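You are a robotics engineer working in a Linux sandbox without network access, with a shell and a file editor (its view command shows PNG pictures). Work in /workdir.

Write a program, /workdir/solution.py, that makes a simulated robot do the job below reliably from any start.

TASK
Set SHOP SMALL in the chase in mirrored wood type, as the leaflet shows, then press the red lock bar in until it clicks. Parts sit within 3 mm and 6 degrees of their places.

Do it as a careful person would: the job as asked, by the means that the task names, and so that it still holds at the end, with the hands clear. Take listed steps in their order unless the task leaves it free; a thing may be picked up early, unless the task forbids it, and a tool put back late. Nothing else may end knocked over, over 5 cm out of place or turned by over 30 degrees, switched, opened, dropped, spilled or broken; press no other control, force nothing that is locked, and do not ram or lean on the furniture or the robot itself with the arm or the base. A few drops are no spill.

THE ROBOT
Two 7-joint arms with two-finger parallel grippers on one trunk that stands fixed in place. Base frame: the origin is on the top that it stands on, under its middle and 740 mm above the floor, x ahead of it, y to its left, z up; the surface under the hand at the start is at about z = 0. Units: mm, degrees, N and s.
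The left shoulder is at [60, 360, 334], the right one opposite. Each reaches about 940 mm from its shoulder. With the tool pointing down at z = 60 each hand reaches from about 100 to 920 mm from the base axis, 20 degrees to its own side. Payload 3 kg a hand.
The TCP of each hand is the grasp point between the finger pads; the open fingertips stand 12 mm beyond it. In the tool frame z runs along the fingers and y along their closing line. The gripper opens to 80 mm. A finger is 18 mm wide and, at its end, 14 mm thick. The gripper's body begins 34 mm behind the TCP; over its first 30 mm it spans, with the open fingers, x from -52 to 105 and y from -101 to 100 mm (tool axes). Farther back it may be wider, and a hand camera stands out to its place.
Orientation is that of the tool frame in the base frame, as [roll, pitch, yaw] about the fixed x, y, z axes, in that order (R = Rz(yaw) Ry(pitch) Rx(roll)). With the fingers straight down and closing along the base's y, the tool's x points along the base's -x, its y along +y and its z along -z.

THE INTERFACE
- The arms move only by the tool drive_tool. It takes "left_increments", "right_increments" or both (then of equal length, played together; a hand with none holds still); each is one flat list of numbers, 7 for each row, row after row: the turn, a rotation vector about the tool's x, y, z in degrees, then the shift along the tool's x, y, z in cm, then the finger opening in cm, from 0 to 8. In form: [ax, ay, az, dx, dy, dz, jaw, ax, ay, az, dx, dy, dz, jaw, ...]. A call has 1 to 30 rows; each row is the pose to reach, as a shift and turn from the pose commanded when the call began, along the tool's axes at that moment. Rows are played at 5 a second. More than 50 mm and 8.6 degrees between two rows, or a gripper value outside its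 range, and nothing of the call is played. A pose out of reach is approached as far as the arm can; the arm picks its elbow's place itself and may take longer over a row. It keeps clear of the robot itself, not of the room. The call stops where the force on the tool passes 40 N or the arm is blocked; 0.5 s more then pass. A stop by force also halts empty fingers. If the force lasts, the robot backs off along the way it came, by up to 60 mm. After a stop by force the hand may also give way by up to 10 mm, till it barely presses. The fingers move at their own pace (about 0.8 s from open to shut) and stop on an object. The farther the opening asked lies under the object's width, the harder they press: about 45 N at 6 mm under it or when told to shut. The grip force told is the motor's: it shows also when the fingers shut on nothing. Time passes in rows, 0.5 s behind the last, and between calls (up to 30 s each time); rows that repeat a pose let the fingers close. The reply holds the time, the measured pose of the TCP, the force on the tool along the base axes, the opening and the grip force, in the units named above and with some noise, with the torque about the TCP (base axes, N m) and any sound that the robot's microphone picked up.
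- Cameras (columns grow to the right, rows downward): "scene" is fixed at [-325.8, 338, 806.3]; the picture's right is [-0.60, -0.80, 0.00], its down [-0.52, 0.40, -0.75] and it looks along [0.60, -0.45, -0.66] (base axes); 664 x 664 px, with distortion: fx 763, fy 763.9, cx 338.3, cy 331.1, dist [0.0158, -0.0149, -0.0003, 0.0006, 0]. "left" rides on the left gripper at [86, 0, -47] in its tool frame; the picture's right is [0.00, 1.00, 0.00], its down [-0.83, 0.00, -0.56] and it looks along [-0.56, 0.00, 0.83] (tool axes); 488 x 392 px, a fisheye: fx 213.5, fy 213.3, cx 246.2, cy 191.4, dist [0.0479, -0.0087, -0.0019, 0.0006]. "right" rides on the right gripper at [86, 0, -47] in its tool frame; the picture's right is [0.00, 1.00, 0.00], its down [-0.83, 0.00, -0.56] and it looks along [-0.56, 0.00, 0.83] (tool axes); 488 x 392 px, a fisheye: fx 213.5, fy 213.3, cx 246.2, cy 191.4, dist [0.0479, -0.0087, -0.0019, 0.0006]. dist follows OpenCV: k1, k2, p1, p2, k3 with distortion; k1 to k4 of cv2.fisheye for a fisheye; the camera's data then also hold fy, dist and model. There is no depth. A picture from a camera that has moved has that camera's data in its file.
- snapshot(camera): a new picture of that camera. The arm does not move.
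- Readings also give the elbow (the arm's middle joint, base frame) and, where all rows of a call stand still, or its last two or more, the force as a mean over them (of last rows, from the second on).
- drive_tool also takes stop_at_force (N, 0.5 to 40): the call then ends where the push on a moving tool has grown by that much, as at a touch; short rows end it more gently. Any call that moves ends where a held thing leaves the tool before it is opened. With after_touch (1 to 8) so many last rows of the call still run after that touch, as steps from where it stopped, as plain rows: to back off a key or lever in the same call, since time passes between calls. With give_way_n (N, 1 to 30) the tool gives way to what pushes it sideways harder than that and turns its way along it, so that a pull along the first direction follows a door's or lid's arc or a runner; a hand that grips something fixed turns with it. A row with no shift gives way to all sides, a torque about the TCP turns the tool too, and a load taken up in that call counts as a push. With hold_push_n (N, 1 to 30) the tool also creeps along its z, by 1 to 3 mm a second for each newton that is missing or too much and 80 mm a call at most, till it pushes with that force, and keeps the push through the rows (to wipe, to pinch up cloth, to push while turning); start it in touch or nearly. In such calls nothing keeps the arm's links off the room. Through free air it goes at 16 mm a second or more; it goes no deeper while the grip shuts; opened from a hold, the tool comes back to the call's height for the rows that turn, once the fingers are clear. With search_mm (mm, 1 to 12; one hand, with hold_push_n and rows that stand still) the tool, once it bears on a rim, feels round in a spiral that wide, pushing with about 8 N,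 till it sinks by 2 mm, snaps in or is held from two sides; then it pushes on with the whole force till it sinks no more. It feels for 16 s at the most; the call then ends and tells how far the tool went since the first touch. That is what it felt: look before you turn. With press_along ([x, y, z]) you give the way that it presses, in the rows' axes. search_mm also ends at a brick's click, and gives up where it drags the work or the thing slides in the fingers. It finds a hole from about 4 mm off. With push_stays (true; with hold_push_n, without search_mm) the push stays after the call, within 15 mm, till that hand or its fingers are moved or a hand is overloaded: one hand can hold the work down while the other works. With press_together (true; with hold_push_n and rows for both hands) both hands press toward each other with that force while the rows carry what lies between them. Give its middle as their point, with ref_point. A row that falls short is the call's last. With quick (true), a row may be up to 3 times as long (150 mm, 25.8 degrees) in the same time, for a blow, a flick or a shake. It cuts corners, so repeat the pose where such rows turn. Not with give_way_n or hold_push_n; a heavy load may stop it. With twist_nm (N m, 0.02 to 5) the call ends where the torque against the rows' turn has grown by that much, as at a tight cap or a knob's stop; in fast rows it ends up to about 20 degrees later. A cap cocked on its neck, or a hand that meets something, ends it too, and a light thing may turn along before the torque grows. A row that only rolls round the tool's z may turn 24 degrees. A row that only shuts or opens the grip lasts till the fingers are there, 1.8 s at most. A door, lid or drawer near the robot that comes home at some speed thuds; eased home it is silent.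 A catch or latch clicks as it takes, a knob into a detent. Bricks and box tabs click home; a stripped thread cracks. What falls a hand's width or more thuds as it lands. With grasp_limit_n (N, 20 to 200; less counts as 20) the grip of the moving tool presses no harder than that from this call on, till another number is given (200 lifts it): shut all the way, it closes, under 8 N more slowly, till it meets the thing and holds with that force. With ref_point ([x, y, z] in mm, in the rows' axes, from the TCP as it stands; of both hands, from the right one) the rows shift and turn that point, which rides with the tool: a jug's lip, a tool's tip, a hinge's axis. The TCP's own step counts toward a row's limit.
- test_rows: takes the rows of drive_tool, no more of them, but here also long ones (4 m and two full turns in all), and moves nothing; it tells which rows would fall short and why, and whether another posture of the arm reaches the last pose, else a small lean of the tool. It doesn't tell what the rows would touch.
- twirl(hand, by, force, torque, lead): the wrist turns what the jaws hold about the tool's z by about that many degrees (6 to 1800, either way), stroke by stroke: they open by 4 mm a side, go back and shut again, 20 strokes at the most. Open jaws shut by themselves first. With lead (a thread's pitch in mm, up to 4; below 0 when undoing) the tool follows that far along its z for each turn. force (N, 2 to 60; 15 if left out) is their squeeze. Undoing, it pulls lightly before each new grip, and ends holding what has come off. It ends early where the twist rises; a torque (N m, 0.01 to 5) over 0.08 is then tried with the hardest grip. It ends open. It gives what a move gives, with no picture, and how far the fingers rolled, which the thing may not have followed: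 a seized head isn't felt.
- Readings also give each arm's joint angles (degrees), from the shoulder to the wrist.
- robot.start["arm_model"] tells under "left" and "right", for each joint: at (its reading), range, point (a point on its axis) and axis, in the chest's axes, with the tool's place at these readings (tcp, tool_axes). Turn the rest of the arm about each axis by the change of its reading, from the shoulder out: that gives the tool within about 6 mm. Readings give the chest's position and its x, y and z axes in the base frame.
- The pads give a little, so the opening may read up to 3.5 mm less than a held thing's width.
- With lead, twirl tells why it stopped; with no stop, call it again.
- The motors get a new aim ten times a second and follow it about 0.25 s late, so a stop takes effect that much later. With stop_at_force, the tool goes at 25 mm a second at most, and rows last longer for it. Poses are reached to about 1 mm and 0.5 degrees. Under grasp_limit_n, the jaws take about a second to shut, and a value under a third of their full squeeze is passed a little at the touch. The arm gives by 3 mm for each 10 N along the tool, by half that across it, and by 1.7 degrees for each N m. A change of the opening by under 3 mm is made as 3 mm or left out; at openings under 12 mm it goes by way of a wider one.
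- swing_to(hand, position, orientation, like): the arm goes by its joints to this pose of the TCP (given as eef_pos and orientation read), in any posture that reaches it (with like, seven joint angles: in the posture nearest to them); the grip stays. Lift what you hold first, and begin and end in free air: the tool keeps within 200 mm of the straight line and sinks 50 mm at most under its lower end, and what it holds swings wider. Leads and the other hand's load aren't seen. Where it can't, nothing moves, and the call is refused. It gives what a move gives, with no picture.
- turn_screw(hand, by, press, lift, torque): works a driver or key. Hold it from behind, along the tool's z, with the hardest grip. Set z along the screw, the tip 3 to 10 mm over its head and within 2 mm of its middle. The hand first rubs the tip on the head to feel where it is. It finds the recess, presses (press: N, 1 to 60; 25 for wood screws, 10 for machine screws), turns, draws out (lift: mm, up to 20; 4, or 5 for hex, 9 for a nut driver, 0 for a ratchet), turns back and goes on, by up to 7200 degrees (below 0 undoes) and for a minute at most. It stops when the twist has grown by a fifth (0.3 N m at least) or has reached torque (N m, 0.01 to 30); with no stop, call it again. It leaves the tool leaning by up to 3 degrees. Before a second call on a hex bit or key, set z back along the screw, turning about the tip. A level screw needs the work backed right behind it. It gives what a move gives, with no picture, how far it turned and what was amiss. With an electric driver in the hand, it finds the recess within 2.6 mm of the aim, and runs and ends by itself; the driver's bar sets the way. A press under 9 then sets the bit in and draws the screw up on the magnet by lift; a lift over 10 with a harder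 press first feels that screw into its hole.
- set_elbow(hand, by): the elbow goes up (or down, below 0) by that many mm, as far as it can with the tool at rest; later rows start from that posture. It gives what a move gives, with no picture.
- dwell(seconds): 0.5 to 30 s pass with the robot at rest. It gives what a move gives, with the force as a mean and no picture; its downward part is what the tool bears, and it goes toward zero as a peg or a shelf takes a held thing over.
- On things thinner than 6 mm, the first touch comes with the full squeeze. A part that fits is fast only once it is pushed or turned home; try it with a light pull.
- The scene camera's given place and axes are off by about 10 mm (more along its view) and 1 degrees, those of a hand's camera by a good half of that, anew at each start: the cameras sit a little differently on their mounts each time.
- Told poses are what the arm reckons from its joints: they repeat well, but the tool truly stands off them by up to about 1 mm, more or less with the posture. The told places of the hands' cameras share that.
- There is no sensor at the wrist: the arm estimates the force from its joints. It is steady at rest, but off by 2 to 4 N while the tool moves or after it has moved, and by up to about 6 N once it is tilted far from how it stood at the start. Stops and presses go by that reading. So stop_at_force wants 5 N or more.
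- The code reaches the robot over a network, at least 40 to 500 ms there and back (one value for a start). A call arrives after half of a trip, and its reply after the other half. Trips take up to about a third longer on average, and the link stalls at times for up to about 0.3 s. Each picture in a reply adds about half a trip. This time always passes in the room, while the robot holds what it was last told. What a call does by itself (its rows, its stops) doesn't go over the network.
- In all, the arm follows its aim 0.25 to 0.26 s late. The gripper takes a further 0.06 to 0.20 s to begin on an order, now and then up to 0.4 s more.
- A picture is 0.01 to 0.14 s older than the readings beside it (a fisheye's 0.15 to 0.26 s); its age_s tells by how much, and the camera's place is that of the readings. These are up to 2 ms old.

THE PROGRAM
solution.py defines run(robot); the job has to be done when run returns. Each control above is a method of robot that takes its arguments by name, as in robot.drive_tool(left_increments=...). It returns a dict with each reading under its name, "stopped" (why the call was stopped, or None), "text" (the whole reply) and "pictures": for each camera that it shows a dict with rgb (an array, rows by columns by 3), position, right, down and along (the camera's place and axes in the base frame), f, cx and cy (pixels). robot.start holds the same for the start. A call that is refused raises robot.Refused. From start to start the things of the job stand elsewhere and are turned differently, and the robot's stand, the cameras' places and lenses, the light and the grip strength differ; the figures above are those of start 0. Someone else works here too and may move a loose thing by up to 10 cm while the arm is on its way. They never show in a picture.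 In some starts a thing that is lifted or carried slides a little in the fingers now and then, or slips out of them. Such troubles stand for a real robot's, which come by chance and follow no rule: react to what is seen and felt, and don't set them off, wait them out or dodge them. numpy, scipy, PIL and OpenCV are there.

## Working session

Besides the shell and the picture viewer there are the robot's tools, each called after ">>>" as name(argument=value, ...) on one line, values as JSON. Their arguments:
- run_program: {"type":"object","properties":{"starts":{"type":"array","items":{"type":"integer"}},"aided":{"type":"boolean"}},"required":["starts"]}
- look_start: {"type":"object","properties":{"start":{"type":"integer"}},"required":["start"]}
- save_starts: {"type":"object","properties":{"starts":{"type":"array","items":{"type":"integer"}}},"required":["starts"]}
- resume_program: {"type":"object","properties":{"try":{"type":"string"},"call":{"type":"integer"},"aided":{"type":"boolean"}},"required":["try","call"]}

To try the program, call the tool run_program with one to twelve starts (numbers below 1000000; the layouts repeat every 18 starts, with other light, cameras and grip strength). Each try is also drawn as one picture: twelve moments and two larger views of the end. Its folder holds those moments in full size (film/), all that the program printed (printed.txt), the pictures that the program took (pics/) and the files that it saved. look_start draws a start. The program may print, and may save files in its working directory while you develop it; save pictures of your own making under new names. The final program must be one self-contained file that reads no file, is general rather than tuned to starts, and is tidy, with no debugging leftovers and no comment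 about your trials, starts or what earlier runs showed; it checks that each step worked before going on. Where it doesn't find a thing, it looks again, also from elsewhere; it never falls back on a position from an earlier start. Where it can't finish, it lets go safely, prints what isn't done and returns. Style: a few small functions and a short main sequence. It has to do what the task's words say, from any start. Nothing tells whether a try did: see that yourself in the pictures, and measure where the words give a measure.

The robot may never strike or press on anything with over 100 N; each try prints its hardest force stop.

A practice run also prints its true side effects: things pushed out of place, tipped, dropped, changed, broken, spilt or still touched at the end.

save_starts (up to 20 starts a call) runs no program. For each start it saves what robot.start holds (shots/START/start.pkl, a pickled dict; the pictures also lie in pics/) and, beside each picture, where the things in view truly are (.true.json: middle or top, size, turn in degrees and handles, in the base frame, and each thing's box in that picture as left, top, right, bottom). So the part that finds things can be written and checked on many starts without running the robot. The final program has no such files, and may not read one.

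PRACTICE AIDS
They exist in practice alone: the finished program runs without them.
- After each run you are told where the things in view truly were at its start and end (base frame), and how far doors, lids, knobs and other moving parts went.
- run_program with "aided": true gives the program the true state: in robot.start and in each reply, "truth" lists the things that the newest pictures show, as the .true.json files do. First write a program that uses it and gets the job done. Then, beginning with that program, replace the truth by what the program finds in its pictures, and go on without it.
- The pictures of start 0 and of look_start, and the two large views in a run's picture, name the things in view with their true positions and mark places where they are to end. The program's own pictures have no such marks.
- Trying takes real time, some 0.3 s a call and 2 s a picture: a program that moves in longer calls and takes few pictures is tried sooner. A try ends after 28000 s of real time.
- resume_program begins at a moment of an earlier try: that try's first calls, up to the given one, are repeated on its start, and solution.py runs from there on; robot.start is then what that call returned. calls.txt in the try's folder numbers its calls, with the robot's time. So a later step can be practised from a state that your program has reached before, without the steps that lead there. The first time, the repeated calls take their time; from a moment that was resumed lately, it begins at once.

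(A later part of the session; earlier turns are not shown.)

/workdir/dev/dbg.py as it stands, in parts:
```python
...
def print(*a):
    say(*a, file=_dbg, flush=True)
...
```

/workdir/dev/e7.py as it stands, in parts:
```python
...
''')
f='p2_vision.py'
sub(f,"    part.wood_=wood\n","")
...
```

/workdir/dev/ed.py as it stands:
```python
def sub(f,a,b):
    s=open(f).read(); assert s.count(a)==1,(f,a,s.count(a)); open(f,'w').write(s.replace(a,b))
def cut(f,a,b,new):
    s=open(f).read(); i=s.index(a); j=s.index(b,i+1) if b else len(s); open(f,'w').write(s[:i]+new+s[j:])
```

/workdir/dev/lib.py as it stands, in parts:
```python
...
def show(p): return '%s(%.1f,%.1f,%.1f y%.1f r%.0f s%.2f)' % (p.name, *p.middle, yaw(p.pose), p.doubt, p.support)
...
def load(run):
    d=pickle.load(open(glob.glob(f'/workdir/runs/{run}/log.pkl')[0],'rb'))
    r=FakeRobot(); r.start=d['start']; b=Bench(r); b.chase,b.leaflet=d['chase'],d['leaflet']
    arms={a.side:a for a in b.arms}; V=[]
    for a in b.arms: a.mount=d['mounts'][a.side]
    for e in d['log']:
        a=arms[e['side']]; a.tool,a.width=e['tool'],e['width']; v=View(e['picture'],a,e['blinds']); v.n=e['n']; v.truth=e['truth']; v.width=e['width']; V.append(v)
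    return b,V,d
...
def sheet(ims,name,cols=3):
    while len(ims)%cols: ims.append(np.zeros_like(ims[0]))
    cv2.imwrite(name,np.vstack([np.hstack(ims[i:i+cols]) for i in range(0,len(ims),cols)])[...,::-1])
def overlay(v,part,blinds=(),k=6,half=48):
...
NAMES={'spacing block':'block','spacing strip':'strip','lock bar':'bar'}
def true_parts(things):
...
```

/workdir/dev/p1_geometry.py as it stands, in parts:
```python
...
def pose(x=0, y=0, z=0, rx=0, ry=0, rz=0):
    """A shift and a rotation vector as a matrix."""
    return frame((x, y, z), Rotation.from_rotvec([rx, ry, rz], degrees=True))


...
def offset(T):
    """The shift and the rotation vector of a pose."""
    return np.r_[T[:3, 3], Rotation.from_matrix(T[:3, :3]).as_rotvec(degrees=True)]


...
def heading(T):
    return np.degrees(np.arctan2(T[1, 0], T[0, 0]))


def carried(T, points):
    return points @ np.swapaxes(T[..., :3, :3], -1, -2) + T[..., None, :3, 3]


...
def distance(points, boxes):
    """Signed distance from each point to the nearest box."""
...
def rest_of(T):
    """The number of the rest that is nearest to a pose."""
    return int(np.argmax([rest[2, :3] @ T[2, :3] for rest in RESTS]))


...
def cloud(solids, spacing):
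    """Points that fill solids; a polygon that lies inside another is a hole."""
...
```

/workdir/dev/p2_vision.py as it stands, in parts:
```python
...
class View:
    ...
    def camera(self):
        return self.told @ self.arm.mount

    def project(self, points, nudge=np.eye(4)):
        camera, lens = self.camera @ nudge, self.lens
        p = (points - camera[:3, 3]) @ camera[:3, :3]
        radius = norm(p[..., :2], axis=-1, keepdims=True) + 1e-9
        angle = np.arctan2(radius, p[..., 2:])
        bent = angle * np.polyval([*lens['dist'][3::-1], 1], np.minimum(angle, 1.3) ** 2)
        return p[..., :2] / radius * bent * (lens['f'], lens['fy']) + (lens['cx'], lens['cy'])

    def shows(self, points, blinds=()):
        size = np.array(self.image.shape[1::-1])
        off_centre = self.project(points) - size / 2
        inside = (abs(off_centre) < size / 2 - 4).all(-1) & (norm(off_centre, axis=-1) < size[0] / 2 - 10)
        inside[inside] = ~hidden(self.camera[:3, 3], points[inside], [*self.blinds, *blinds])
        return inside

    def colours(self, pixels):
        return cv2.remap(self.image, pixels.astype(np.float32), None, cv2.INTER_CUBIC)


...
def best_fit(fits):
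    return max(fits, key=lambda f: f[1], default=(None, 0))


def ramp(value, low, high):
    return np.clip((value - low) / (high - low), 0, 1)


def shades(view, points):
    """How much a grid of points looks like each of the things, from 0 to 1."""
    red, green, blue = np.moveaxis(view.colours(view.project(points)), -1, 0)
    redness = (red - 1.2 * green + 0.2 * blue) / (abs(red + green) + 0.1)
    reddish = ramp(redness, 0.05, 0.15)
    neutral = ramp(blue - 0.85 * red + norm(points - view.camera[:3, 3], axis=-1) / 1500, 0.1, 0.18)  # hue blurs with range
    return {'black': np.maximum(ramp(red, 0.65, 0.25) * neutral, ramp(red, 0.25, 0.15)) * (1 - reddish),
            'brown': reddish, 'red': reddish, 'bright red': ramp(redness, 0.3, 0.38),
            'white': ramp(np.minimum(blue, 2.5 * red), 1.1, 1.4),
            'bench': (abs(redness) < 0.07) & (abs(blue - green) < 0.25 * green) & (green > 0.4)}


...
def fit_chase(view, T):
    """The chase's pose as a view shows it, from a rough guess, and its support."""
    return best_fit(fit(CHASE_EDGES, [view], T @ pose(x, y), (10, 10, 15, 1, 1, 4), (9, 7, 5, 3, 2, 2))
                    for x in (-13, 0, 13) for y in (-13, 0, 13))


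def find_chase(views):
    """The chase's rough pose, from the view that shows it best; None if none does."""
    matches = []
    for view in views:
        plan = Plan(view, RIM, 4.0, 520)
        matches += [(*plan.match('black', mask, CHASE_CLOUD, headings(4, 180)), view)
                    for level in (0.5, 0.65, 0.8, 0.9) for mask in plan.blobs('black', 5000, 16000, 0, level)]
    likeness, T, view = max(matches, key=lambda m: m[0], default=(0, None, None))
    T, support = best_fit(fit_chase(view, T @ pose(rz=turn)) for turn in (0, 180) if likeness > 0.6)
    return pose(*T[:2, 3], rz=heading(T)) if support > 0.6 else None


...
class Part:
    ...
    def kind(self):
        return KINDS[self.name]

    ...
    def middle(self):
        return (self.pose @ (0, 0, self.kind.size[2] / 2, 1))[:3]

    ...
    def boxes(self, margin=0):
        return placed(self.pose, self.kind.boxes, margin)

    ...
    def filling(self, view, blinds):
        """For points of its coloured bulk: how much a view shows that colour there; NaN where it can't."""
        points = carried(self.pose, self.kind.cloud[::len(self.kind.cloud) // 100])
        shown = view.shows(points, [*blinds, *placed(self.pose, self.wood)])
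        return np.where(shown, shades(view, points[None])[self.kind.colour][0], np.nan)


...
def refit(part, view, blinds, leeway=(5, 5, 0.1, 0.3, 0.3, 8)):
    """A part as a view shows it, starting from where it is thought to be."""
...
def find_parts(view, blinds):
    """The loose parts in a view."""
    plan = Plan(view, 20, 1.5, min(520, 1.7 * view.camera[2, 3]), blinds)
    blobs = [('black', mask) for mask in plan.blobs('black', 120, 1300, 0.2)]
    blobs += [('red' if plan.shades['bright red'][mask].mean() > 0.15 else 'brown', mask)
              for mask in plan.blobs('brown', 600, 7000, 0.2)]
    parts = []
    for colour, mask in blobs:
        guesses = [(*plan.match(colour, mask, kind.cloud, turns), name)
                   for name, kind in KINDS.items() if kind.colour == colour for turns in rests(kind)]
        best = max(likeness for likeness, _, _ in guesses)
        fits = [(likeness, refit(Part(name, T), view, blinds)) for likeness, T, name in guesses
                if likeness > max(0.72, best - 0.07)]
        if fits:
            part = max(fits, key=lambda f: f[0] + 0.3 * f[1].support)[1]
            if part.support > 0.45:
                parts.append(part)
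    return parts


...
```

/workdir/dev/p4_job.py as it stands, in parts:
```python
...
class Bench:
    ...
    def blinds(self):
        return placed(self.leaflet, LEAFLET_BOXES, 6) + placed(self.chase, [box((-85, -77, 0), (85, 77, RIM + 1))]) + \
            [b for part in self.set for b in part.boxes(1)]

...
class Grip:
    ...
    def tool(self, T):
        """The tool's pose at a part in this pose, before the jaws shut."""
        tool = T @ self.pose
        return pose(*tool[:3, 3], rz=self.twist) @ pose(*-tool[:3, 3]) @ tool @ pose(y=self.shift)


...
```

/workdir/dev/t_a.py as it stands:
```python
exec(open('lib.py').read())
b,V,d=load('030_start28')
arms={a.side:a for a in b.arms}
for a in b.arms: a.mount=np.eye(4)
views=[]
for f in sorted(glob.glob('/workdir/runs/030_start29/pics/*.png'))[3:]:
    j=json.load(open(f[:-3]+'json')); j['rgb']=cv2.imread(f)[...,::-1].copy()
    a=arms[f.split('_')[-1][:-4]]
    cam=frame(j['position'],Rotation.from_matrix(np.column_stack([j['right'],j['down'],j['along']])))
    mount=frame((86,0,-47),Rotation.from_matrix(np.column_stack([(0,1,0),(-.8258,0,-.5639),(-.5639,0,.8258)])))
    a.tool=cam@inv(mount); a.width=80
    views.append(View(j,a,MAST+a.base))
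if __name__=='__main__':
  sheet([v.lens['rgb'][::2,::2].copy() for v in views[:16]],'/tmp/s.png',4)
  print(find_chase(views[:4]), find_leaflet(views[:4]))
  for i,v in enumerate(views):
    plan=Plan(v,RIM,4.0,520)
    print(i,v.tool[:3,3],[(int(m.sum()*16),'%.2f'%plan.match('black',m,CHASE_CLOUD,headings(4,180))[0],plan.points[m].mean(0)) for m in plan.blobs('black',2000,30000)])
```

```bash
cd /workdir/dev; python - <<'E'
from ed import *
cut('p2_vision.py',"    likeness, T, view = max(matches, key=lambda m: m[0], default=(0, None, None))","    return pose(*T[:2, 3], rz=heading(T))","""    likeliest = sorted(matches, key=lambda m: -m[0])[:6]
    T, support = best_fit(fit_chase(view, T @ pose(rz=turn)) for likeness, T, view in likeliest for turn in (0, 180)
                          if likeness > 0.5)
""")
E
cat > t_b.py <<'E'
__name__='x'
exec(open('t_a.py').read())
def test(views,tag,true):
    t=time.time(); T=find_chase(views); t=time.time()-t
    each=[find_chase([v]) for v in views]
    f=lambda T: '-' if T is None else offset(inv(true)@T)[[0,1,5]]
    print(tag,f(T),'%.1fs'%t,*[f(T) for T in each],flush=True)
test(views[:4],'29',pose(270,-152,rz=-45))
print([ (i,offset(T)[[0,1,5]]) for i,v in enumerate(views) for T in [find_chase([v])] if T is not None])
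for r in sorted(glob.glob('/workdir/runs/0[23][09]_*/log.pkl')):
    r=r.split('/')[-2]
    if r[:3]=='020': continue
    b,V,d=load(r)
    for a in b.arms: a.mount=np.eye(4)
    test(V[:4],r,b.chase)
E
python t_b.py
```

```text
29 [ 1.2 -0.2 -0.1] 1.1s - - - [ 1.2 -0.2 -0.1]
[(3, array([ 270.7, -153. ,  -45.1])), (6, array([ 262.1, -157.7,  -44.7])), (7, array([ 277.4, -152.1,  -44.7])), (14, array([ 269.3, -148.7,  -44.8])), (15, array([ 266.7, -155.9,  -45.1])), (16, array([ 270.6, -153.4,  -45. ])), (17, array([ 267.6, -152.7,  -45.1])), (18, array([ 269.9, -157. ,  -45. ])), (20, array([ 270.7, -157.6,  -44.9]))]
029_start0 [-2.5 -3.  -0.2] 3.3s - [-4.7 -0.7  0.3] [-2.5 -3.  -0.2] [ 2.6  3.5 -0.3]
029_start1 [ 4.9 -5.2  0.3] 3.4s [ 2.  -9.3 -0.6] [-3.9  3.3 -0.4] [ 4.9 -5.2  0.3] [-3.9  3.5  0.1]
029_start10 [ 2.4 -5.9  0.4] 3.3s [ 5.6 -4.6  0.3] [-4.5  6.7  0.4] [ 2.6 -5.9  0.4] [-2.3  5.1  0.1]
029_start11 [ 0.5 -1.6  0.5] 2.4s - - - [ 0.5 -1.6  0.5]
029_start12 [ 0.1 -5.4  0.2] 3.6s [8.5 3.6 0.2] [-10.4  -2.5   0.3] [ 0.1 -5.4  0.2] [-1.7  7.  -0. ]
029_start13 [1.9 9.6 0.8] 3.1s - [-2.3 -3.9  0.8] [1.9 9.6 0.8] [ -2.8 -12.3   0.4]
029_start14 [ 0.8 -3.7 -0.4] 3.4s [5.4 2.8 0.4] [-6.3  2.3  0.6] [ 0.8 -3.7 -0.4] [-2.3  5.6 -0.7]
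029_start15 [ 4.7 -2.1  0.4] 3.4s - [ 9.4 18.6  0.4] [-4.2  0.6  0.5] [ 4.6 -2.1  0.3]
029_start2 [  1.3 -12.3   0.4] 3.6s [-7.7  6.9  0.1] [ 6.2 -4.6  0.5] [  1.3 -12.3   0.4] [1.  9.9 0.2]
029_start3 [ 2.8  2.9 -0.4] 3.5s [ 2.7  2.9 -0.4] [-3.6 -5.9 -0.2] [-5.1 -2.   0.3] [1.5 1.8 0.1]
029_start7 [ -3.2 -15.4   0.3] 3.3s [-2.2 -4.8 -0.4] [ 1.4  2.4 -0.2] [ 4.6 11.1  0.6] [ -3.2 -15.4   0.3]
029_start9 [-1.4  6.7 -0.3] 3.9s [-1.4 -6.6 -0.4] [-0.5  2.  -0.3] [-1.4  6.7 -0.3] [ 1.7 -7.2 -0.5]
030_start18 [ 1.4 -1.6 -0.7] 3.3s - [-7.8 -4.3  0.4] [-0.   3.8 -0.6] [ 1.4 -1.6 -0.7]
030_start19 [-0.1 -1.5 -0.5] 3.0s [4.8 2.3 0.5] [-4.5  3.9  0.7] [-0.1 -1.5 -0.5] [-2.3  2.3 -0.5]
030_start20 [-2.3 -2.2 -0.1] 3.7s [ 1.8 -0.5 -0.4] [-1.6 -3.6 -0.1] [-2.3 -2.2 -0. ] [ 5.3  1.1 -0.1]
030_start21 [ 3.8 -7.2  0.4] 3.6s [ 3.9 -7.2  0.4] [-4.   8.9  0.3] [ 2.2 -4.5  0.3] [-3.6  5.   0.2]
030_start22 [ 5.  -2.9  0.2] 3.1s - [-6.1 14.9  0.3] [ 5.  -2.9  0.2] [-4.2  1.4 -0.3]
030_start23 [2.3 0.4 0.5] 3.5s [-0.9 -7.8  0.4] [ 1.4 10.5  0.4] [-2.6 -3.5  0.5] [2.3 0.4 0.5]
030_start24 [ 1.4 -3.4  0.6] 3.3s - [-4.2 -2.9  0.3] [ 1.4 -3.4  0.6] [-0.7 -0.1  0.4]
030_start25 [ 0.2  6.  -0.1] 3.1s [5.1 1.8 0.1] [-5.2 -1.3  0.2] [-1.2 -4.4 -0.1] [ 0.2  6.  -0.1]
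030_start26 [-4.2 -9.6 -0.1] 3.2s - [-2.9  7.   0.2] [-4.2 -9.6 -0.1] [ 3.9  8.8 -0.2]
030_start27 [-3.6 -3.7  0.3] 4.3s [4.  5.3 0.1] [-3.6 -3.3  0.4] [-3.6 -3.7  0.3] [ 5.4  0.7 -0.1]
030_start28 [6.  1.7 0.6] 3.4s [6.  1.7 0.6] [-3.9  3.2  0.8] [-0.4 -9.   1. ] [1.2 0.2 0.7]
```

```bash
cd /workdir/dev; cat ../runs/030_start21/dbg.txt | cut -c1-260 | head -70; cat > t_c.py <<'E'
exec(open('lib.py').read())
b,V,d=load('030_start21')
for i,v in enumerate(V):
    t=[t for t in v.truth or [] if 'block' in t['name']]
    print(i,v.n,v.arm.side,v.tool[:3,3],[(x['centre'],x['yaw']) for x in t])
E
python t_c.py | sed -n 1,45p
```

```text
12 L(343.1,157.3,11.5 y-177.7 r329 s0.97); M(424.8,227.8,11.5 y159.3 r354 s0.98); S(514.2,272.0,11.5 y50.7 r348 s1.00); S(281.0,316.1,11.5 y2.0 r373 s0.97); H(426.9,332.3,11.5 y158.6 r380 s1.00); P(399.4,411.1,11.5 y-51.9 r425 s1.00); A(197.6,-71.0,11.5 y30.5 
#49 take S(514.0,272.0,11.5 y49.4 r161 s1.00) left -0.4 lean 0 0 0 LAY 0>0 [ 289.3 -180.2    0. ] w24
held S [ 1.   0.2 -0.7 -0.  -0.3  0.4] 0.38
#65 take S(289.3,-179.1,11.5 y0.2 r179 s0.96) left -1.7 lean 0 0 0 SET w42
held S [-0.6 -0.4 -0.3 -0.  -1.9  0.1] 0.74
    [-6 -2  3] -> [-6.7 -2.   3. ] [-1.1, 0.0, -0.7]
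    [ 3 -2  3] -> [ 0.7 -1.4  3.4] [-0.4, 0.4, -1.0]
    [ 0.7 -2.  -2. ] -> [ 0.8 -2.2  0.4] [-0.9, 2.3, 4.1]
set S [-0.2  0.3 -0.3] 0.81 True
#86 take H(426.4,332.2,11.5 y158.7 r171 s0.98) left -1.5 lean 0 0 0 SET w42
held H [ 0.8  0.2 -1.  -0.1 -0.1  0.5] 0.67
    [-6 -2  3] -> [-5.5 -2.7  2.9] [1.0, -1.8, -0.6]
    [ 3 -2  3] -> [-0.5 -1.7  2.7] [0.8, 0.4, -0.5]
    [-0.5 -2.  -2. ] -> [-0.5 -1.8  0.7] [0.8, -1.0, 0.0]
set H [0.1 0.1 0.4] 0.84 True
#112 take O(233.1,118.4,11.5 y73.9 r192 s0.95) right -1.8 lean 0 0 0 SET w42
held O [-0.1  0.3  0.  -0.  -0.4  0.4] 0.83
    [-6 -2  3] -> [-6.1 -1.6  3.8] [-0.3, -1.0, 1.1]
    [ 3 -2  3] -> [-0.1 -1.9  3.1] [0.3, 0.3, -1.1]
    [-0.1 -2.  -2. ] -> [-0.6 -1.6  0.2] [0.5, -0.5, 0.1]
set O [ 0.2  0.1 -0.1] 0.98 True
#136 take P(398.8,411.2,11.5 y-52.1 r247 s0.79) left -1.1 lean 0 0 0 SET w42
held P [ 0.9  0.3 -0.2  0.1 -1.6 -0.5] 0.73
    [-6 -2  3] -> [-6.4 -1.7  3.3] [-0.6, -1.3, -1.3]
    [ 3 -2  3] -> [-1.  -1.7  3. ] [-2.4, 1.0, -2.1]
    [-1. -2. -2.] -> [-1.1 -2.   0.9] [-2.1, 0.9, -0.9]
set P [-0.  -0.3  0.2] 0.56 True
#176 search block [ 480.6 -306.1   21. ] 4 views from 25 block(515.8,-383.7,9.0 y-121.8 r300 s0.96) rest 0 true [([515.0, -383.0, 9.0], -122.0, 0)]
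#194 search block [ 515.8 -383.7    9. ] 4 views from 30 block(515.6,-383.4,9.0 y58.2 r300 s0.88) rest 0 true [([515.0, -383.0, 9.0], -122.0, 0)]
#212 search block [ 515.6 -383.4    9. ] 4 views from 35 block(515.6,-383.3,9.0 y58.3 r300 s0.82) rest 0 true [([515.0, -383.0, 9.0], -122.0, 0)]
#230 search block [ 515.6 -383.3    9. ] 4 views from 40 block(515.6,-383.3,9.0 y58.2 r300 s0.84) rest 0 true [([515.0, -383.0, 9.0], -122.0, 0)]
#248 search block [ 515.6 -383.3    9. ] 4 views from 45 block(515.5,-383.4,9.0 y58.5 r300 s0.83) rest 0 true [([515.0, -383.0, 9.0], -122.0, 0)]
#266 search block [ 515.5 -383.4    9. ] 4 views from 50 block(515.7,-383.3,9.0 y58.3 r300 s0.86) rest 0 true [([515.0, -383.0, 9.0], -122.0, 0)]
#284 search block [ 515.7 -383.3    9. ] 4 views from 55 block(515.8,-383.4,9.0 y58.3 r300 s0.83) rest 0 true [([515.0, -383.0, 9.0], -122.0, 0)]
#302 search block [ 515.8 -383.4    9. ] 4 views from 60 block(515.6,-383.2,9.0 y58.0 r300 s0.89) rest 0 true [([515.0, -383.0, 9.0], -122.0, 0)]
#320 search block [ 515.6 -383.2    9. ] 4 views from 65 block(515.6,-383.4,9.0 y58.1 r300 s0.87) rest 0 true [([515.0, -383.0, 9.0], -122.0, 0)]
#338 search block [ 515.6 -383.4    9. ] 4 views from 70 block(515.5,-383.5,9.0 y58.3 r300 s0.86) rest 0 true [([515.0, -383.0, 9.0], -122.0, 0)]
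#356 search block [ 515.5 -383.5    9. ] 4 views from 75 block(515.5,-383.4,9.0 y58.3 r300 s0.87) rest 0 true [([515.0, -383.0, 9.0], -122.0, 0)]
Traceback (most recent call last):
  File "solution.py", line 1515, in run
    job(bench); say('DONE')
    ~~~^^^^^^^
  File "solution.py", line 1443, in job
    fill(bench, row([*'SHOP', 'block'], FAR_Y) + [('strip', pose(0, STRIP_Y - STRIP_GAP, BED))])
    ~~~~^^^^^^^^^^^^^^^^^^^^^^^^^^^^^^^^^^^^^^^^^^^^^^^^^^^^^^^^^^^^^^^^^^^^^^^^^^^^^^^^^^^^^^^^
  File "solution.py", line 1372, in fill
    part, move = line_up(bench, name if clear else strays[-1], bench.chase @ slot, clear)
                 ~~~~~~~^^^^^^^^^^^^^^^^^^^^^^^^^^^^^^^^^^^^^^^^^^^^^^^^^^^^^^^^^^^^^^^^^
  File "solution.py", line 1184, in line_up
    raise Setback(f'there is no way to grip the {name}')
<run_path>.Setback: there is no way to grip the block

0 7 left [420.2 249.9 309.6] [([478.0, -306.0, 9.0], -125.0)]
1 11 left [399.9 220.7 309.6] [([478.0, -306.0, 9.0], -125.0)]
2 17 right [ 420.  -249.6  309.8] [([478.0, -306.0, 9.0], -125.0)]
3 21 right [ 400.1 -220.1  309.6] [([478.0, -306.0, 9.0], -125.0)]
4 25 right [388.9  18.3 120. ] [([478.0, -306.0, 9.0], -125.0)]
5 29 right [373.6   3.1 120.2] [([478.0, -306.0, 9.0], -125.0)]
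6 32 right [388.8 -11.7 119.9] [([478.0, -306.0, 9.0], -125.0)]
7 38 left [380.2  15.4 120.2] [([478.0, -306.0, 9.0], -125.0)]
8 41 left [364.9   0.5 119.9] [([478.0, -306.0, 9.0], -125.0)]
9 45 left [380.5 -15.  119.8] [([478.0, -306.0, 9.0], -125.0)]
10 49 left [514.3 272.4  58. ] [([478.0, -306.0, 9.0], -125.0)]
11 59 left [ 289.2 -180.7   58.4] [([478.0, -306.0, 9.0], -125.0)]
12 65 left [ 289.3 -179.9   63.1] [([478.0, -306.0, 9.0], -125.0)]
13 73 left [416.7 -54.4  63.5] [([478.0, -306.0, 9.0], -125.0)]
14 82 left [416.6 -54.3  67.3] [([478.0, -306.0, 9.0], -125.0)]
15 86 left [427.3 332.3  63.1] [([478.0, -306.0, 9.0], -125.0)]
16 95 left [416.5 -28.2  62.9] [([478.0, -306.0, 9.0], -125.0)]
17 104 left [416.7 -28.7  69.7] [([478.0, -306.0, 9.0], -125.0)]
18 112 right [233.5 118.2  63.3] [([478.0, -306.0, 9.0], -125.0)]
19 120 right [416.8  -1.1  63.3] [([478.0, -306.0, 9.0], -125.0)]
20 129 right [417.3  -1.7  69.7] [([478.0, -306.0, 9.0], -125.0)]
21 136 left [398.  411.7  63.3] [([478.0, -306.0, 9.0], -125.0)]
22 146 left [416.7  22.7  63.5] [([478.0, -306.0, 9.0], -125.0)]
23 155 left [417.3  23.   70.4] [([478.0, -306.0, 9.0], -125.0)]
24 162 right [ 480.2 -306.3   61.2] [([515.0, -383.0, 9.0], -122.0)]
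25 165 right [ 480.3 -306.4  120.5] [([515.0, -383.0, 9.0], -122.0)]
26 168 right [ 480.3 -306.4  120.1] [([515.0, -383.0, 9.0], -122.0)]
27 171 right [ 480.2 -306.2  120.2] [([515.0, -383.0, 9.0], -122.0)]
28 176 right [ 480.1 -306.3  120.3] [([515.0, -383.0, 9.0], -122.0)]
29 180 right [ 515.7 -384.1   64. ] [([515.0, -383.0, 9.0], -122.0)]
30 183 right [ 515.3 -383.8  120.1] [([515.0, -383.0, 9.0], -122.0)]
31 186 right [ 515.7 -383.9  119.9] [([515.0, -383.0, 9.0], -122.0)]
32 189 right [ 515.6 -383.6  120.1] [([515.0, -383.0, 9.0], -122.0)]
33 194 right [ 515.4 -384.2  120.1] [([515.0, -383.0, 9.0], -122.0)]
34 198 right [ 515.4 -383.8   63.4] [([515.0, -383.0, 9.0], -122.0)]
35 201 right [ 515.5 -383.3  120.2] [([515.0, -383.0, 9.0], -122.0)]
36 204 right [ 515.4 -383.4  120.1] [([515.0, -383.0, 9.0], -122.0)]
37 207 right [ 515.4 -383.5  119.8] [([515.0, -383.0, 9.0], -122.0)]
38 212 right [ 515.3 -384.3  120.6] [([515.0, -383.0, 9.0], -122.0)]
39 216 right [ 514.9 -383.9   63.9] [([515.0, -383.0, 9.0], -122.0)]
40 219 right [ 515.4 -383.   120.3] [([515.0, -383.0, 9.0], -122.0)]
41 222 right [ 515.3 -383.3  120.1] [([515.0, -383.0, 9.0], -122.0)]
42 225 right [ 515.8 -383.2  120.1] [([515.0, -383.0, 9.0], -122.0)]
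43 230 right [ 515.7 -383.4  119.9] [([515.0, -383.0, 9.0], -122.0)]
44 234 right [ 515.3 -383.4   64. ] [([515.0, -383.0, 9.0], -122.0)]
```

```bash
cd /workdir/dev; cat > t_c.py <<'E'
exec(open('lib.py').read())
b,V,d=load('030_start21')
ims=[]
for i in (2,3,24,25,29,34):
    v=V[i]
    t=[p for p in true_parts(v.truth) if p.name=='block'][0]
    r=refit(t,v,[])
    print(i,show(r),'fill %.2f'%np.nanmean(r.filling(v,[])),[show(p) for p in find_parts(v,b.blinds())])
    c=v.colours(v.project(carried(t.pose,np.array([[[0,0,18.],[5,10,18],[-5,-10,18],[0,40,0]]]))))[0]; print(np.array2string(c,precision=2).replace('\n',''))
    ims.append(overlay(v,r,k=3,half=60))
sheet(ims,'/tmp/s.png',3)
E
python t_c.py
```

```text
2 block(479.6,-306.8,9.0 y-124.7 r419 s1.00) fill 0.46 ['L(343.2,157.1,11.5 y-177.5 r1035 s0.46)', 'M(424.6,229.6,11.5 y159.9 r1033 s0.95)', 'strip(395.9,-265.5,9.0 y96.8 r361 s1.00)', 'block(479.6,-306.8,9.0 y55.5 r444 s0.94)']
[[0.82 0.67 0.72] [0.76 0.62 0.67] [0.88 0.7  0.72] [0.99 1.   1.01]]
3 block(479.2,-305.5,9.0 y-124.4 r368 s1.00) fill 0.58 ['A(198.0,-69.5,11.5 y28.6 r714 s0.86)', 'O(233.7,118.9,11.5 y71.7 r870 s1.00)', 'M(423.9,228.1,11.5 y158.6 r972 s0.94)', 'strip(395.7,-265.0,9.0 y96.6 r377 s1.00)', 'block(480.6,-306.1,21.0 y144.8 r356 s1.00)', 'bar(165.2,-189.6,10.5 y-49.1 r771 s0.69)']
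[[0.77 0.6  0.55] [0.72 0.55 0.54] [0.84 0.64 0.56] [0.96 0.97 0.98]]
24 block(515.4,-384.0,9.0 y-122.1 r220 s0.89) fill 0.43 []
[[0.77 0.63 0.69] [0.75 0.63 0.7 ] [0.82 0.66 0.68] [0.84 0.74 0.75]]
25 block(516.2,-383.9,9.0 y-121.8 r296 s0.99) fill 0.54 ['block(516.2,-383.9,9.0 y58.2 r302 s0.99)', 'strip(394.9,-265.5,9.0 y96.7 r172 s0.99)']
[[0.78 0.61 0.61] [0.73 0.58 0.58] [0.85 0.66 0.62] [0.81 0.68 0.64]]
29 block(515.4,-382.8,9.0 y-122.0 r439 s0.34) fill 0.31 []
[[0.74 0.65 0.75] [0.7  0.61 0.71] [0.81 0.69 0.77] [0.89 0.87 0.87]]
34 block(515.4,-382.9,9.0 y-121.2 r447 s0.32) fill 0.31 []
[[0.75 0.65 0.76] [0.7  0.61 0.72] [0.81 0.69 0.77] [0.87 0.86 0.85]]
```

View /tmp/s.png

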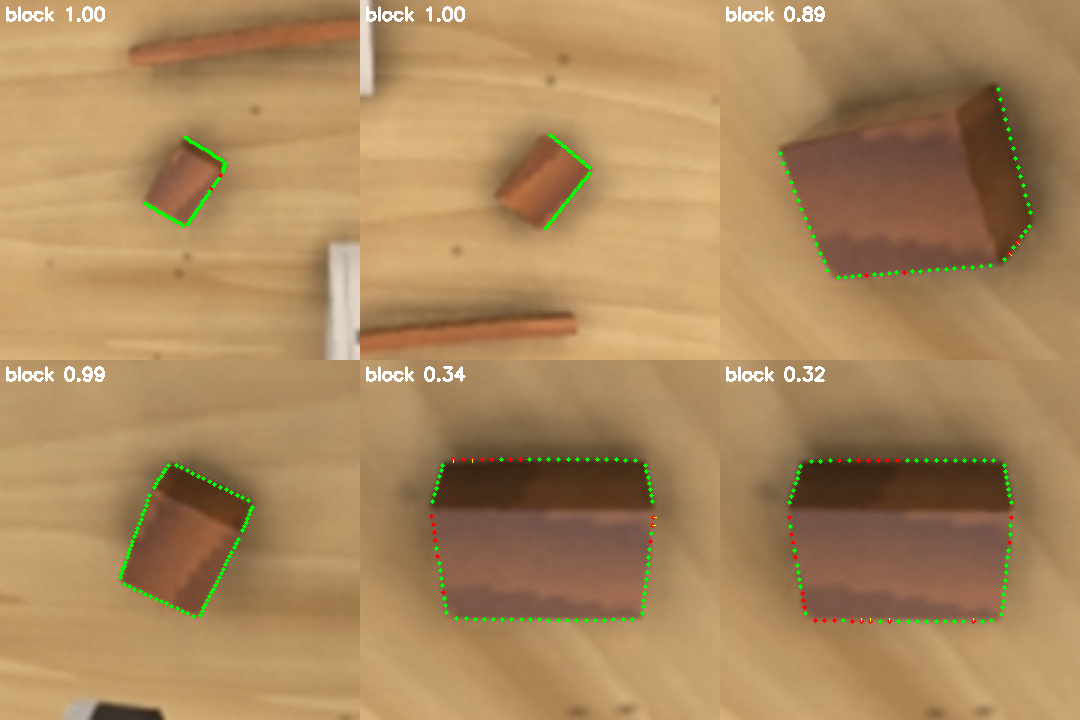

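```bash
cd /workdir/dev; cat > t_c.py <<'E'
exec(open('lib.py').read())
rows=[]
for r in sorted(glob.glob('/workdir/runs/0[23][09]_*/log.pkl')):
    r=r.split('/')[-2]
    if r[:3]=='020': continue
    b,V,d=load(r)
    for i,v in enumerate(V):
        tp=true_parts(v.truth)
        for t in tp:
            if t.kind.colour!='brown' or t.foot>1: continue
            tr=[x for x in v.truth if t.name in x['name']][0]
            if tr['tilt']>5: continue
            dist=norm(v.camera[:3,3]-t.middle)
            if dist>450: continue
            for off in (None,(60,0),(0,60),(-60,0),(0,-60)):
                T=t.pose if off is None else pose(*off)@t.pose
                pts=carried(T,t.kind.cloud[::len(t.kind.cloud)//100])
                if off is not None and distance(pts,[x for p in tp for x in p.boxes(8)]+b.blinds()).min()<8: continue
                sh=v.shows(pts,b.blinds())
                if sh.mean()<.9: continue
                R,G,B=v.colours(v.project(pts[sh])[None])[0].T
                r1=(R-1.2*G+.2*B)/(abs(R+G)+.1); r2=(R-4/3*G+B/3)/(abs(R+G)+.1)
                rows.append((off is None,dist,ramp(r1,.05,.15).mean(),ramp(r1,.04,.1).mean(),ramp(r2,.04,.1).mean(),np.median(r1),np.median(r2)))
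    del V,d
A=np.array(rows); np.set_printoptions(precision=3)
for close in (True,False):
  for yes in (1,0):
    S=A[(A[:,0]==yes)&((A[:,1]<200)==close)]
    print('close',close,'part' if yes else 'bench',len(S)); print(np.percentile(S[:,2:],(0,1,5,50) if yes else (50,95,99,100),axis=0))
E
python t_c.py; grep -n "strip" ../runs/030_start26/dbg.txt | cut -c1-200 | head
```

```text
close True part 169
[[0.293 0.574 0.564 0.078 0.087]
 [0.295 0.65  0.695 0.078 0.087]
 [0.33  0.697 0.8   0.082 0.09 ]
 [0.584 0.921 0.918 0.11  0.111]]
close True bench 316
[[ 0.     0.     0.    -0.001 -0.001]
 [ 0.     0.     0.     0.008  0.008]
 [ 0.     0.     0.     0.011  0.01 ]
 [ 0.     0.     0.     0.02   0.018]]
close False part 321
[[ 0.061  0.118  0.106 -0.     0.012]
 [ 0.156  0.318  0.286  0.022  0.021]
 [ 0.237  0.471  0.447  0.066  0.063]
 [ 0.59   0.905  0.886  0.113  0.107]]
close False bench 674
[[ 0.     0.     0.    -0.001 -0.   ]
 [ 0.062  0.116  0.125  0.008  0.008]
 [ 0.129  0.242  0.294  0.021  0.027]
 [ 0.355  0.658  0.696  0.088  0.093]]
1:12 L(445.4,-48.2,11.5 y150.5 r261 s0.98); S(317.5,36.0,11.5 y87.3 r329 s0.96); H(307.1,203.7,11.5 y6.0 r359 s1.00); P(465.8,298.1,11.5 y-160.1 r368 s1.00); block(466.5,-225.3,9.0 y110.4 r357 s0.99);
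44:#251 search strip [ 192.9 -439.6    5. ] 4 views from 37 strip(197.0,-436.2,9.0 y-69.9 r300 s0.96) rest 0 true [([197.0, -436.0, 9.0], 110.0, 0)]
45:#256 take strip(196.8,-435.1,9.1 y-70.0 r329 s0.93) right 4.4 lean 8 0 0 LAY 0>0 [330.3 110.    0. ] w10
46:held strip [ 1.2 -0.4  0.3  0.   0.5  0. ] 0.87
47:#276 take strip(329.3,109.8,9.1 y179.6 r174 s0.98) right -1.4 lean 0 0 0 SET w10
48:held strip [ 0.8 -0.  -0.1  0.  -0.2  0.2] 0.90
51:set strip [ 1.2 -0.3  0.1] 0.91 True
53:set strip [-0.  -1.3 -0.1] 0.97 True
```

```bash
cd /workdir/dev; cat > t_brown.py <<'E'
exec(open('lib.py').read())
import collections
mode=sys.argv[1]
_sh=shades
def shades(view,points):
    s=_sh(view,points)
    red, green, blue = np.moveaxis(view.colours(view.project(points)), -1, 0)
    if mode=='b': s['brown']=ramp((red - 1.2 * green + 0.2 * blue) / (abs(red + green) + 0.1),0.04,0.1)
    if mode=='c': s['brown']=ramp((red - 1.3 * green + 0.3 * blue) / (abs(red + green) + 0.1),0.03,0.11)
    s['black']=s['black']*0
    return s
C=collections.Counter()
for r in sorted(glob.glob('/workdir/runs/0[23][09]_*/log.pkl')):
    r=r.split('/')[-2]
    if r[:3]=='020': continue
    b,V,d=load(r); bl=b.blinds()
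    for i,v in enumerate(V):
        tp=[t for t in true_parts(v.truth) if t.kind.colour!='black' and t.foot<1 and v.shows(carried(t.pose,t.kind.skin),bl).all() and norm(v.camera[:3,3]-t.middle)<450]
        tilt={NAMES.get(x['name']):x['tilt'] for x in v.truth or [] if 'tilt' in x}
        if i>9 and not tp or v.width<70: continue
        found=find_parts(v,bl)
        for t in tp:
            if t.name!='bar' and tilt[t.name]>5: continue
            close=norm(v.camera[:3,3]-t.middle)<200
            m=[p for p in found if norm(p.middle[:2]-t.middle[:2])<15]
            res='miss' if not m else 'name' if m[0].name!=t.name else 'rest' if (rest_of(m[0].pose)>0)!=(rest_of(t.pose)>0) else 'ok'
            C[t.name,close,res]+=1
            if res!='ok' and (close or res!='miss'): print(r,i,t.name,res,[show(p) for p in m],flush=True)
        for p in found:
            if all(norm(p.middle[:2]-t.middle[:2])>25 for t in true_parts(v.truth) if t.kind.colour!='black'): C['false']+=1; print(r,i,'FALSE',show(p))
print(sorted(C.items(),key=str))
E
export OMP_NUM_THREADS=1 OPENBLAS_NUM_THREADS=1; (python t_brown.py a > /tmp/a.txt &  python t_brown.py c > /tmp/c.txt; wait); for f in a c; do echo == $f; tail -42 /tmp/$f.txt; done
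```

```text
== a
030_start18 27 strip miss []
030_start19 23 block miss []
030_start19 24 block miss []
030_start19 25 block miss []
030_start19 30 strip miss []
030_start20 24 block miss []
030_start20 27 strip miss []
030_start21 3 block rest ['block(480.6,-306.1,21.0 y144.8 r356 s1.00)']
030_start21 24 block miss []
030_start21 24 strip miss []
030_start21 26 block miss []
030_start21 27 block miss []
030_start21 29 block miss []
030_start21 30 block miss []
030_start21 34 block miss []
030_start21 35 block miss []
030_start21 39 block miss []
030_start21 40 block miss []
030_start21 44 block miss []
030_start21 45 block miss []
030_start21 49 block miss []
030_start21 54 block miss []
030_start21 55 block miss []
030_start21 59 block miss []
030_start21 60 block miss []
030_start21 64 block miss []
030_start21 69 block miss []
030_start21 74 block miss []
030_start21 75 block miss []
030_start21 79 block miss []
030_start23 27 block miss []
030_start23 30 strip miss []
030_start24 24 block miss []
030_start25 24 block miss []
030_start25 27 strip miss []
030_start26 36 strip miss []
030_start28 2 block rest ['block(407.8,-166.1,21.0 y3.2 r451 s0.81)']
030_start28 3 block rest ['block(408.8,-163.6,21.0 y4.1 r381 s0.95)']
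030_start28 31 bar miss []
030_start28 65 bar miss []
030_start28 98 bar miss []
[(('bar', np.False_, 'miss'), 24), (('bar', np.False_, 'ok'), 78), (('bar', np.True_, 'miss'), 9), (('bar', np.True_, 'ok'), 69), (('block', np.False_, 'miss'), 48), (('block', np.False_, 'ok'), 67), (('block', np.False_, 'rest'), 6), (('block', np.True_, 'miss'), 34), (('block', np.True_, 'ok'), 65), (('strip', np.False_, 'miss'), 73), (('strip', np.False_, 'ok'), 52), (('strip', np.True_, 'miss'), 16), (('strip', np.True_, 'ok'), 35)]
== c
029_start10 5 strip rest ['strip(388.3,-279.8,5.1 y138.5 r749 s0.83)']
029_start10 43 bar miss []
029_start10 60 bar miss []
029_start11 14 block miss []
029_start12 53 bar miss []
029_start13 28 block miss []
029_start13 69 bar miss []
029_start14 68 bar miss []
029_start2 33 strip rest ['strip(207.9,-302.9,5.1 y10.6 r909 s0.75)']
029_start2 37 strip miss []
029_start3 0 FALSE strip(390.9,-239.8,9.0 y96.6 r1175 s0.85)
029_start3 58 bar miss []
030_start20 27 strip miss []
030_start21 26 block rest ['block(513.7,-382.6,21.0 y148.3 r158 s1.00)']
030_start28 8 strip rest ['strip(385.9,-275.0,5.1 y138.6 r753 s0.83)']
030_start28 31 bar miss []
030_start28 65 bar miss []
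030_start28 98 bar miss []
[('false', 1), (('bar', np.False_, 'miss'), 27), (('bar', np.False_, 'ok'), 75), (('bar', np.True_, 'miss'), 9), (('bar', np.True_, 'ok'), 69), (('block', np.False_, 'miss'), 46), (('block', np.False_, 'ok'), 75), (('block', np.True_, 'miss'), 2), (('block', np.True_, 'ok'), 96), (('block', np.True_, 'rest'), 1), (('strip', np.False_, 'miss'), 62), (('strip', np.False_, 'ok'), 60), (('strip', np.False_, 'rest'), 3), (('strip', np.True_, 'miss'), 2), (('strip', np.True_, 'ok'), 49)]
```

```bash
cd /workdir/dev; python - <<'E'
from ed import *
sub('p2_vision.py',"'brown': reddish, 'red': reddish,","'brown': ramp(redness, 0.03, 0.1), 'red': reddish,")
sub('p2_vision.py',"key=lambda f: f[0] + 0.3 * f[1].support)[1]","key=lambda f: f[0] + 0.3 * f[1].support + 0.03 * f[1].pose[2, 2])[1]")
E
export OMP_NUM_THREADS=1 OPENBLAS_NUM_THREADS=1; python t_brown.py a | tail -22
```

```text
029_start10 43 bar miss []
029_start10 60 bar miss []
029_start12 53 bar miss []
029_start13 28 block miss []
029_start13 69 bar miss []
029_start14 68 bar miss []
029_start2 37 strip miss []
029_start3 0 FALSE strip(390.9,-239.9,9.0 y96.6 r1175 s0.85)
029_start3 58 bar miss []
030_start24 8 FALSE strip(328.9,-314.1,9.0 y97.5 r805 s0.67)
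030_start28 31 bar miss []
030_start28 65 bar miss []
030_start28 98 bar miss []
[('false', 2), (('bar', np.False_, 'miss'), 26), (('bar', np.False_, 'ok'), 76), (('bar', np.True_, 'miss'), 9), (('bar', np.True_, 'ok'), 69), (('block', np.False_, 'miss'), 46), (('block', np.False_, 'ok'), 75), (('block', np.True_, 'miss'), 1), (('block', np.True_, 'ok'), 98), (('strip', np.False_, 'miss'), 63), (('strip', np.False_, 'ok'), 62), (('strip', np.True_, 'miss'), 1), (('strip', np.True_, 'ok'), 50)]
```

```bash
cd /workdir/dev; sed -n 53,175p ../runs/030_start26/dbg.txt | cut -c1-190
```

```text
set strip [-0.  -1.3 -0.1] 0.97 True
#310 take S(205.1,75.2,11.5 y104.6 r176 s0.98) left -0.4 lean 0 0 0 SET w42
held S [ 0.1  0.4 -1.  -0.  -0.7  0.2] 0.94
    [-6  0  3] -> [-5.9  0.   2.9] [-2.4, 1.3, -1.7]
    [3 0 3] -> [ 0.  -0.9  2. ] [-3.0, 1.4, -1.9]
    [ 0.  0. -2.] -> [-0.1  0.5  0.6] [-3.8, 3.5, 4.4]
set S [-0.5 -0.3  0.3] 0.89 True
#335 take M(99.3,76.5,11.5 y31.5 r277 s0.78) right 1.1 lean 15 0 0 LAY 0>0 [180.3 110.3   0. ] w42
held M [ 0.4 -0.1 -0.5 -0.  -1.9  0. ] 0.33
#348 take M(179.9,110.1,11.5 y45.0 r216 s0.88) right -0.8 lean 0 0 0 SET w42
held M [ 0.  -0.3  0.5  0.  -1.7 -0.5] 0.64
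    [-6  0  3] -> [-5.9  0.3  2.2] [0.0, -0.7, -0.4]
    [3 0 3] -> [-0.5 -0.1  2.8] [0.9, 0.4, -1.0]
    [-0.5  0.  -2. ] -> [-0.3 -0.4  0.4] [-1.3, -4.2, 11.6]
set M [-0.6 -0.7 -0.3] 0.89 True
#371 take A(168.0,-59.5,11.5 y-124.0 r295 s0.68) left -0.8 lean 0 0 0 LAY 0>0 [ 179.7 -129.7    0. ] w31
held A [ 1.3  0.  -1.   0.  -0.7 -0.1] 0.23
#384 take A(179.5,-129.0,11.5 y-135.3 r266 s0.75) left -1.8 lean 0 0 0 SET w42
held A [-0.2  0.6 -0.6  0.1 -0.3 -0.1] 0.75
    [-6  0  3] -> [-6.   0.2  3.4] [-3.3, 2.1, -2.3]
    [3 0 3] -> [0.4 0.2 2.6] [-3.2, 2.5, -2.6]
    [ 0.4  0.  -2. ] -> [0.5 0.  0.3] [-2.7, 2.5, -1.9]
set A [ 0.  -0.3 -0.5] 0.69 True
#402 take L(445.5,-47.8,11.5 y150.8 r204 s0.98) left 1.8 lean 15 0 0 LAY 0>0 [ 179.7 -129.7    0. ] w42
held L [ 1.4 -0.1 -1.3  0.  -2.6  0.1] 0.44
#416 take L(179.9,-130.6,11.5 y89.4 r195 s0.93) left -1.4 lean 0 0 0 SET w42
held L [-1.5  0.5  0.7  0.  -3.  -0.5] 0.68
    [-6  0  3] -> [-6.3 -0.2  2.9] [-2.4, 2.1, -1.0]
    [3 0 3] -> [ 0.7 -0.4  2.8] [-3.7, 3.1, 0.0]
    [ 0.7  0.  -2. ] -> [ 0.7 -0.3  0.6] [-4.1, 2.0, -0.4]
set L [-0.2 -0.4 -0.2] 1.00 True
#436 take L(417.1,211.5,11.5 y-84.7 r165 s1.00) left -0.6 lean 0 0 0 LAY 0>0 [ 179.7 -129.7    0. ] w20
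   #441 t=800 swing_to stopped (left hand): the held thing left the tool; the commanded pose is now the measured  None
SETBACK the left arm didn't arrive: stopped (left hand): the held thing left the tool; the commanded pose is now the measured one 441
#457 search L [403.4 137.   99.9] 4 views from 67 L(415.3,178.2,11.5 y-90.4 r300 s0.97) rest 0 true [([415.0, 179.0, 12.0], -91.0, 0)]
#460 take L(415.2,179.1,11.5 y-90.5 r166 s1.00) left -0.7 lean 0 0 0 LAY 0>0 [ 179.7 -129.7    0. ] w20
held L [-0.9  0.2  0.4  0.  -0.   0.3] 0.43
#474 take L(178.7,-129.5,11.5 y179.8 r168 s1.00) left -1.8 lean 0 0 0 SET w42
held L [ 0.9  0.8  0.1 -0.  -3.3 -0.1] 0.74
    [-6  0 13] -> [-6.2 -0.3 12.8] [0.2, -0.2, -1.9]
    [ 3  0 13] -> [ 1.8 -0.1 13.1] [0.1, 5.5, -0.7]
    [ 1.8  0.  -2. ] -> [1.4 0.2 8.4] [-2.3, 4.1, -0.6]
SETBACK the L met something on its way in 486
   #489 t=890 swing_to stopped (left hand): the held thing left the tool; the commanded pose is now the measured  None
#505 search L [ 201.7 -117.2  100.5] 4 views from 75 L(213.6,-112.6,11.5 y-154.2 r300 s0.99) rest 0 true [([298.0, -51.0, 18.0], -73.0, 0), ([214.0, -112.0, 12.0], -154.0, 0)]
set L [0. 0. 0.] 0.00 False
set L [-0.6  2.8  0.1] 0.23 False
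set L [ 0.  0. -0.] 0.00 False
set L [-0.3  0.5  0.7] 0.61 True
#508 take L(213.7,-112.4,11.5 y-154.8 r168 s1.00) left -1.7 lean 0 0 0 SET w42
held L [-0.9  0.5 -0.4 -0.1 -2.3  0.6] 0.84
    [-6  0 13] -> [-6.   0.9 23.3] [-2.6, 2.2, -0.4]
SETBACK the L met something on its way in 517
#537 search L [ 214.2 -112.    99.6] 4 views from 81 L(213.9,-112.7,11.5 y-155.1 r300 s0.99) rest 0 true [([298.0, -52.0, 18.0], -73.0, 0), ([214.0, -113.0, 12.0], -155.0, 0)]
set L [-1.5 -0.5 -0.2] 0.17 False
set L [-0.2  2.3 -0.9] 0.27 False
set L [0. 0. 0.] 0.00 False
set L [-0.6  2.5  0. ] 0.65 True
#540 take L(213.7,-112.4,11.5 y-155.2 r168 s1.00) left -0.7 lean 0 0 0 SET w42
held L [ 0.5  0.2 -1.4 -0.  -1.1  0.3] 0.83
    [-6  0 13] -> [-5.8  0.6 24.2] [-2.8, 0.6, -1.1]
SETBACK the L met something on its way in 553
#576 search L [ 213.6 -112.   100.5] 4 views from 87 L(214.0,-112.9,11.5 y-155.2 r300 s1.00) rest 0 true [([298.0, -53.0, 18.0], -73.0, 0), ([214.0, -113.0, 12.0], -155.0, 0)]
set L [-0.  0.  0.] 0.00 False
set L [-0.3  3.3  0.6] 0.30 False
set L [ 0.2 -1.3 -0.9] 0.35 True
set L [-0.5  2.6  1.1] 0.61 True
#579 take L(213.7,-113.1,11.5 y-155.0 r176 s0.98) left 2.3 lean 0 0 0 SET w42
held L [ 0.2  0.6  0.1 -0.  -2.1 -0.1] 0.78
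    [-6  0 13] -> [-5.5  0.3 20.3] [-1.6, 1.6, -2.7]
SETBACK the L met something on its way in 588
#608 search L [ 213.2 -112.8   99.5] 4 views from 93 L(213.9,-113.6,11.5 y-154.9 r300 s1.00) rest 0 true [([299.0, -53.0, 18.0], -73.0, 0), ([214.0, -113.0, 12.0], -155.0, 0)]
set L [-1.4  2.8 -0.2] 0.20 False
set L [-0.3  3.3  0.5] 0.37 False
set L [ 0.3 -1.3  0.1] 0.43 True
set L [-0.2 -0.   0.2] 0.55 True
#611 take L(214.2,-113.0,11.5 y-154.9 r168 s1.00) left 3.3 lean 0 0 0 SET w42
held L [ 1.8  0.4  0.3  0.1 -2.7 -0.5] 0.88
    [-6  0 13] -> [-5.8  0.4 21.5] [-3.6, 4.0, 0.7]
SETBACK the L met something on its way in 624
#647 search L [ 214.5 -112.5   99.5] 4 views from 99 L(214.4,-113.5,11.5 y-154.7 r300 s0.99) rest 0 true [([299.0, -54.0, 18.0], -72.0, 0), ([214.0, -113.0, 12.0], -155.0, 0)]
set L [-1.  -0.1 -0.2] 0.17 False
set L [-0.3  3.  -0.6] 0.27 False
set L [ 0.4 -0.5  0.8] 0.27 False
set L [-0.2  2.9 -0. ] 0.65 True
#655 take L(213.8,-113.6,11.5 y-155.1 r174 s0.98) right 3.3 lean 0 0 0 SET w42
held L [ 0.3  0.1  0.5  0.  -1.2 -0.1] 0.73
    [-6  0 13] -> [-6.4  0.5 20.1] [1.3, -0.8, -0.4]
SETBACK the L met something on its way in 670
   #694 REFUSED swing_to it found no way there; nothing moved
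#697 search L [ 213.1 -113.3  100.4] 4 views from 105 L(214.0,-113.5,11.5 y-155.0 r300 s0.99) rest 0 true [([298.0, -54.0, 18.0], -72.0, 0), ([214.0, -113.0, 12.0], -155.0, 0)]
set L [-1.2  2.  -0.3] 0.20 False
set L [0.3 2.6 0. ] 0.30 False
set L [ 0.8 -1.2  1.5] 0.31 True
set L [-1.   2.2 -0.1] 0.61 True
#701 take L(214.2,-113.5,11.5 y-156.0 r165 s1.00) right 3.4 lean 0 0 0 SET w42
held L [-0.  -0.1 -0.7 -0.1 -2.4  0.7] 0.86
    [-6  0 13] -> [-6.7  0.5 21.4] [0.7, -1.7, 0.4]
SETBACK the L met something on its way in 715
   #741 REFUSED swing_to it found no way there; nothing moved
#744 search L [ 214.2 -114.    99.9] 4 views from 111 L(215.3,-112.7,11.5 y-156.3 r300 s0.97) rest 0 true [([298.0, -54.0, 18.0], -72.0, 0), ([215.0, -113.0, 12.0], -156.0, 0)]
set L [-1.   2.1 -0.5] 0.27 False
set L [0.2 2.4 0.1] 0.33 True
set L [-0.1 -0.8  0.8] 0.23 False
set L [-0.8  2.3 -0.1] 0.61 True
#750 take L(214.7,-112.9,11.5 y-157.0 r174 s0.98) right 7.4 lean 0 0 0 SET w42
held L [-1.2  0.1 -0.  -0.1 -0.1  0.4] 0.79
    [-6  0 13] -> [-6.8  0.3 19.7] [1.5, -0.4, 0.0]
SETBACK the L met something on its way in 765
   #789 REFUSED swing_to it found no way there; nothing moved
#792 search L [ 214.2 -113.2  100.2] 4 views from 117 L(213.8,-113.6,11.5 y-157.3 r300 s0.99) rest 0 true [([299.0, -54.0, 18.0], -72.0, 0), ([214.0, -114.0, 12.0], -157.0, 0)]
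set L [-0.3  2.7 -0.4] 0.20 False
set L [-1.6  2.6 -0.1] 0.33 False
set L [0. 0. 0.] 0.00 False
set L [-0.8  2.6 -0. ] 0.61 True
#796 take L(213.9,-113.6,11.5 y-157.6 r175 s0.98) right 7.4 lean 0 0 0 SET w42
   #800 t=1460 drive_tool stopped in row 4 (right hand): the held thing left the tool; the commanded pose is now the None
SETBACK the L slipped out 800
   #819 REFUSED swing_to it found no way there; nothing moved
#822 search L [ 213.7 -114.2   99.5] 4 views from 122 L(223.0,-110.0,12.3 y-166.1 r0 s0.86) rest 2 true [([299.0, -54.0, 18.0], -72.0, 0), ([223.0, -110.0, 13.0], -165.0, 68)]
set L [-0.4  0.   0. ] 0.17 False
set L [-0.6  2.7 -0.3] 0.30 False
set L [ 0.4 -1.4  0.9] 0.32 True
```

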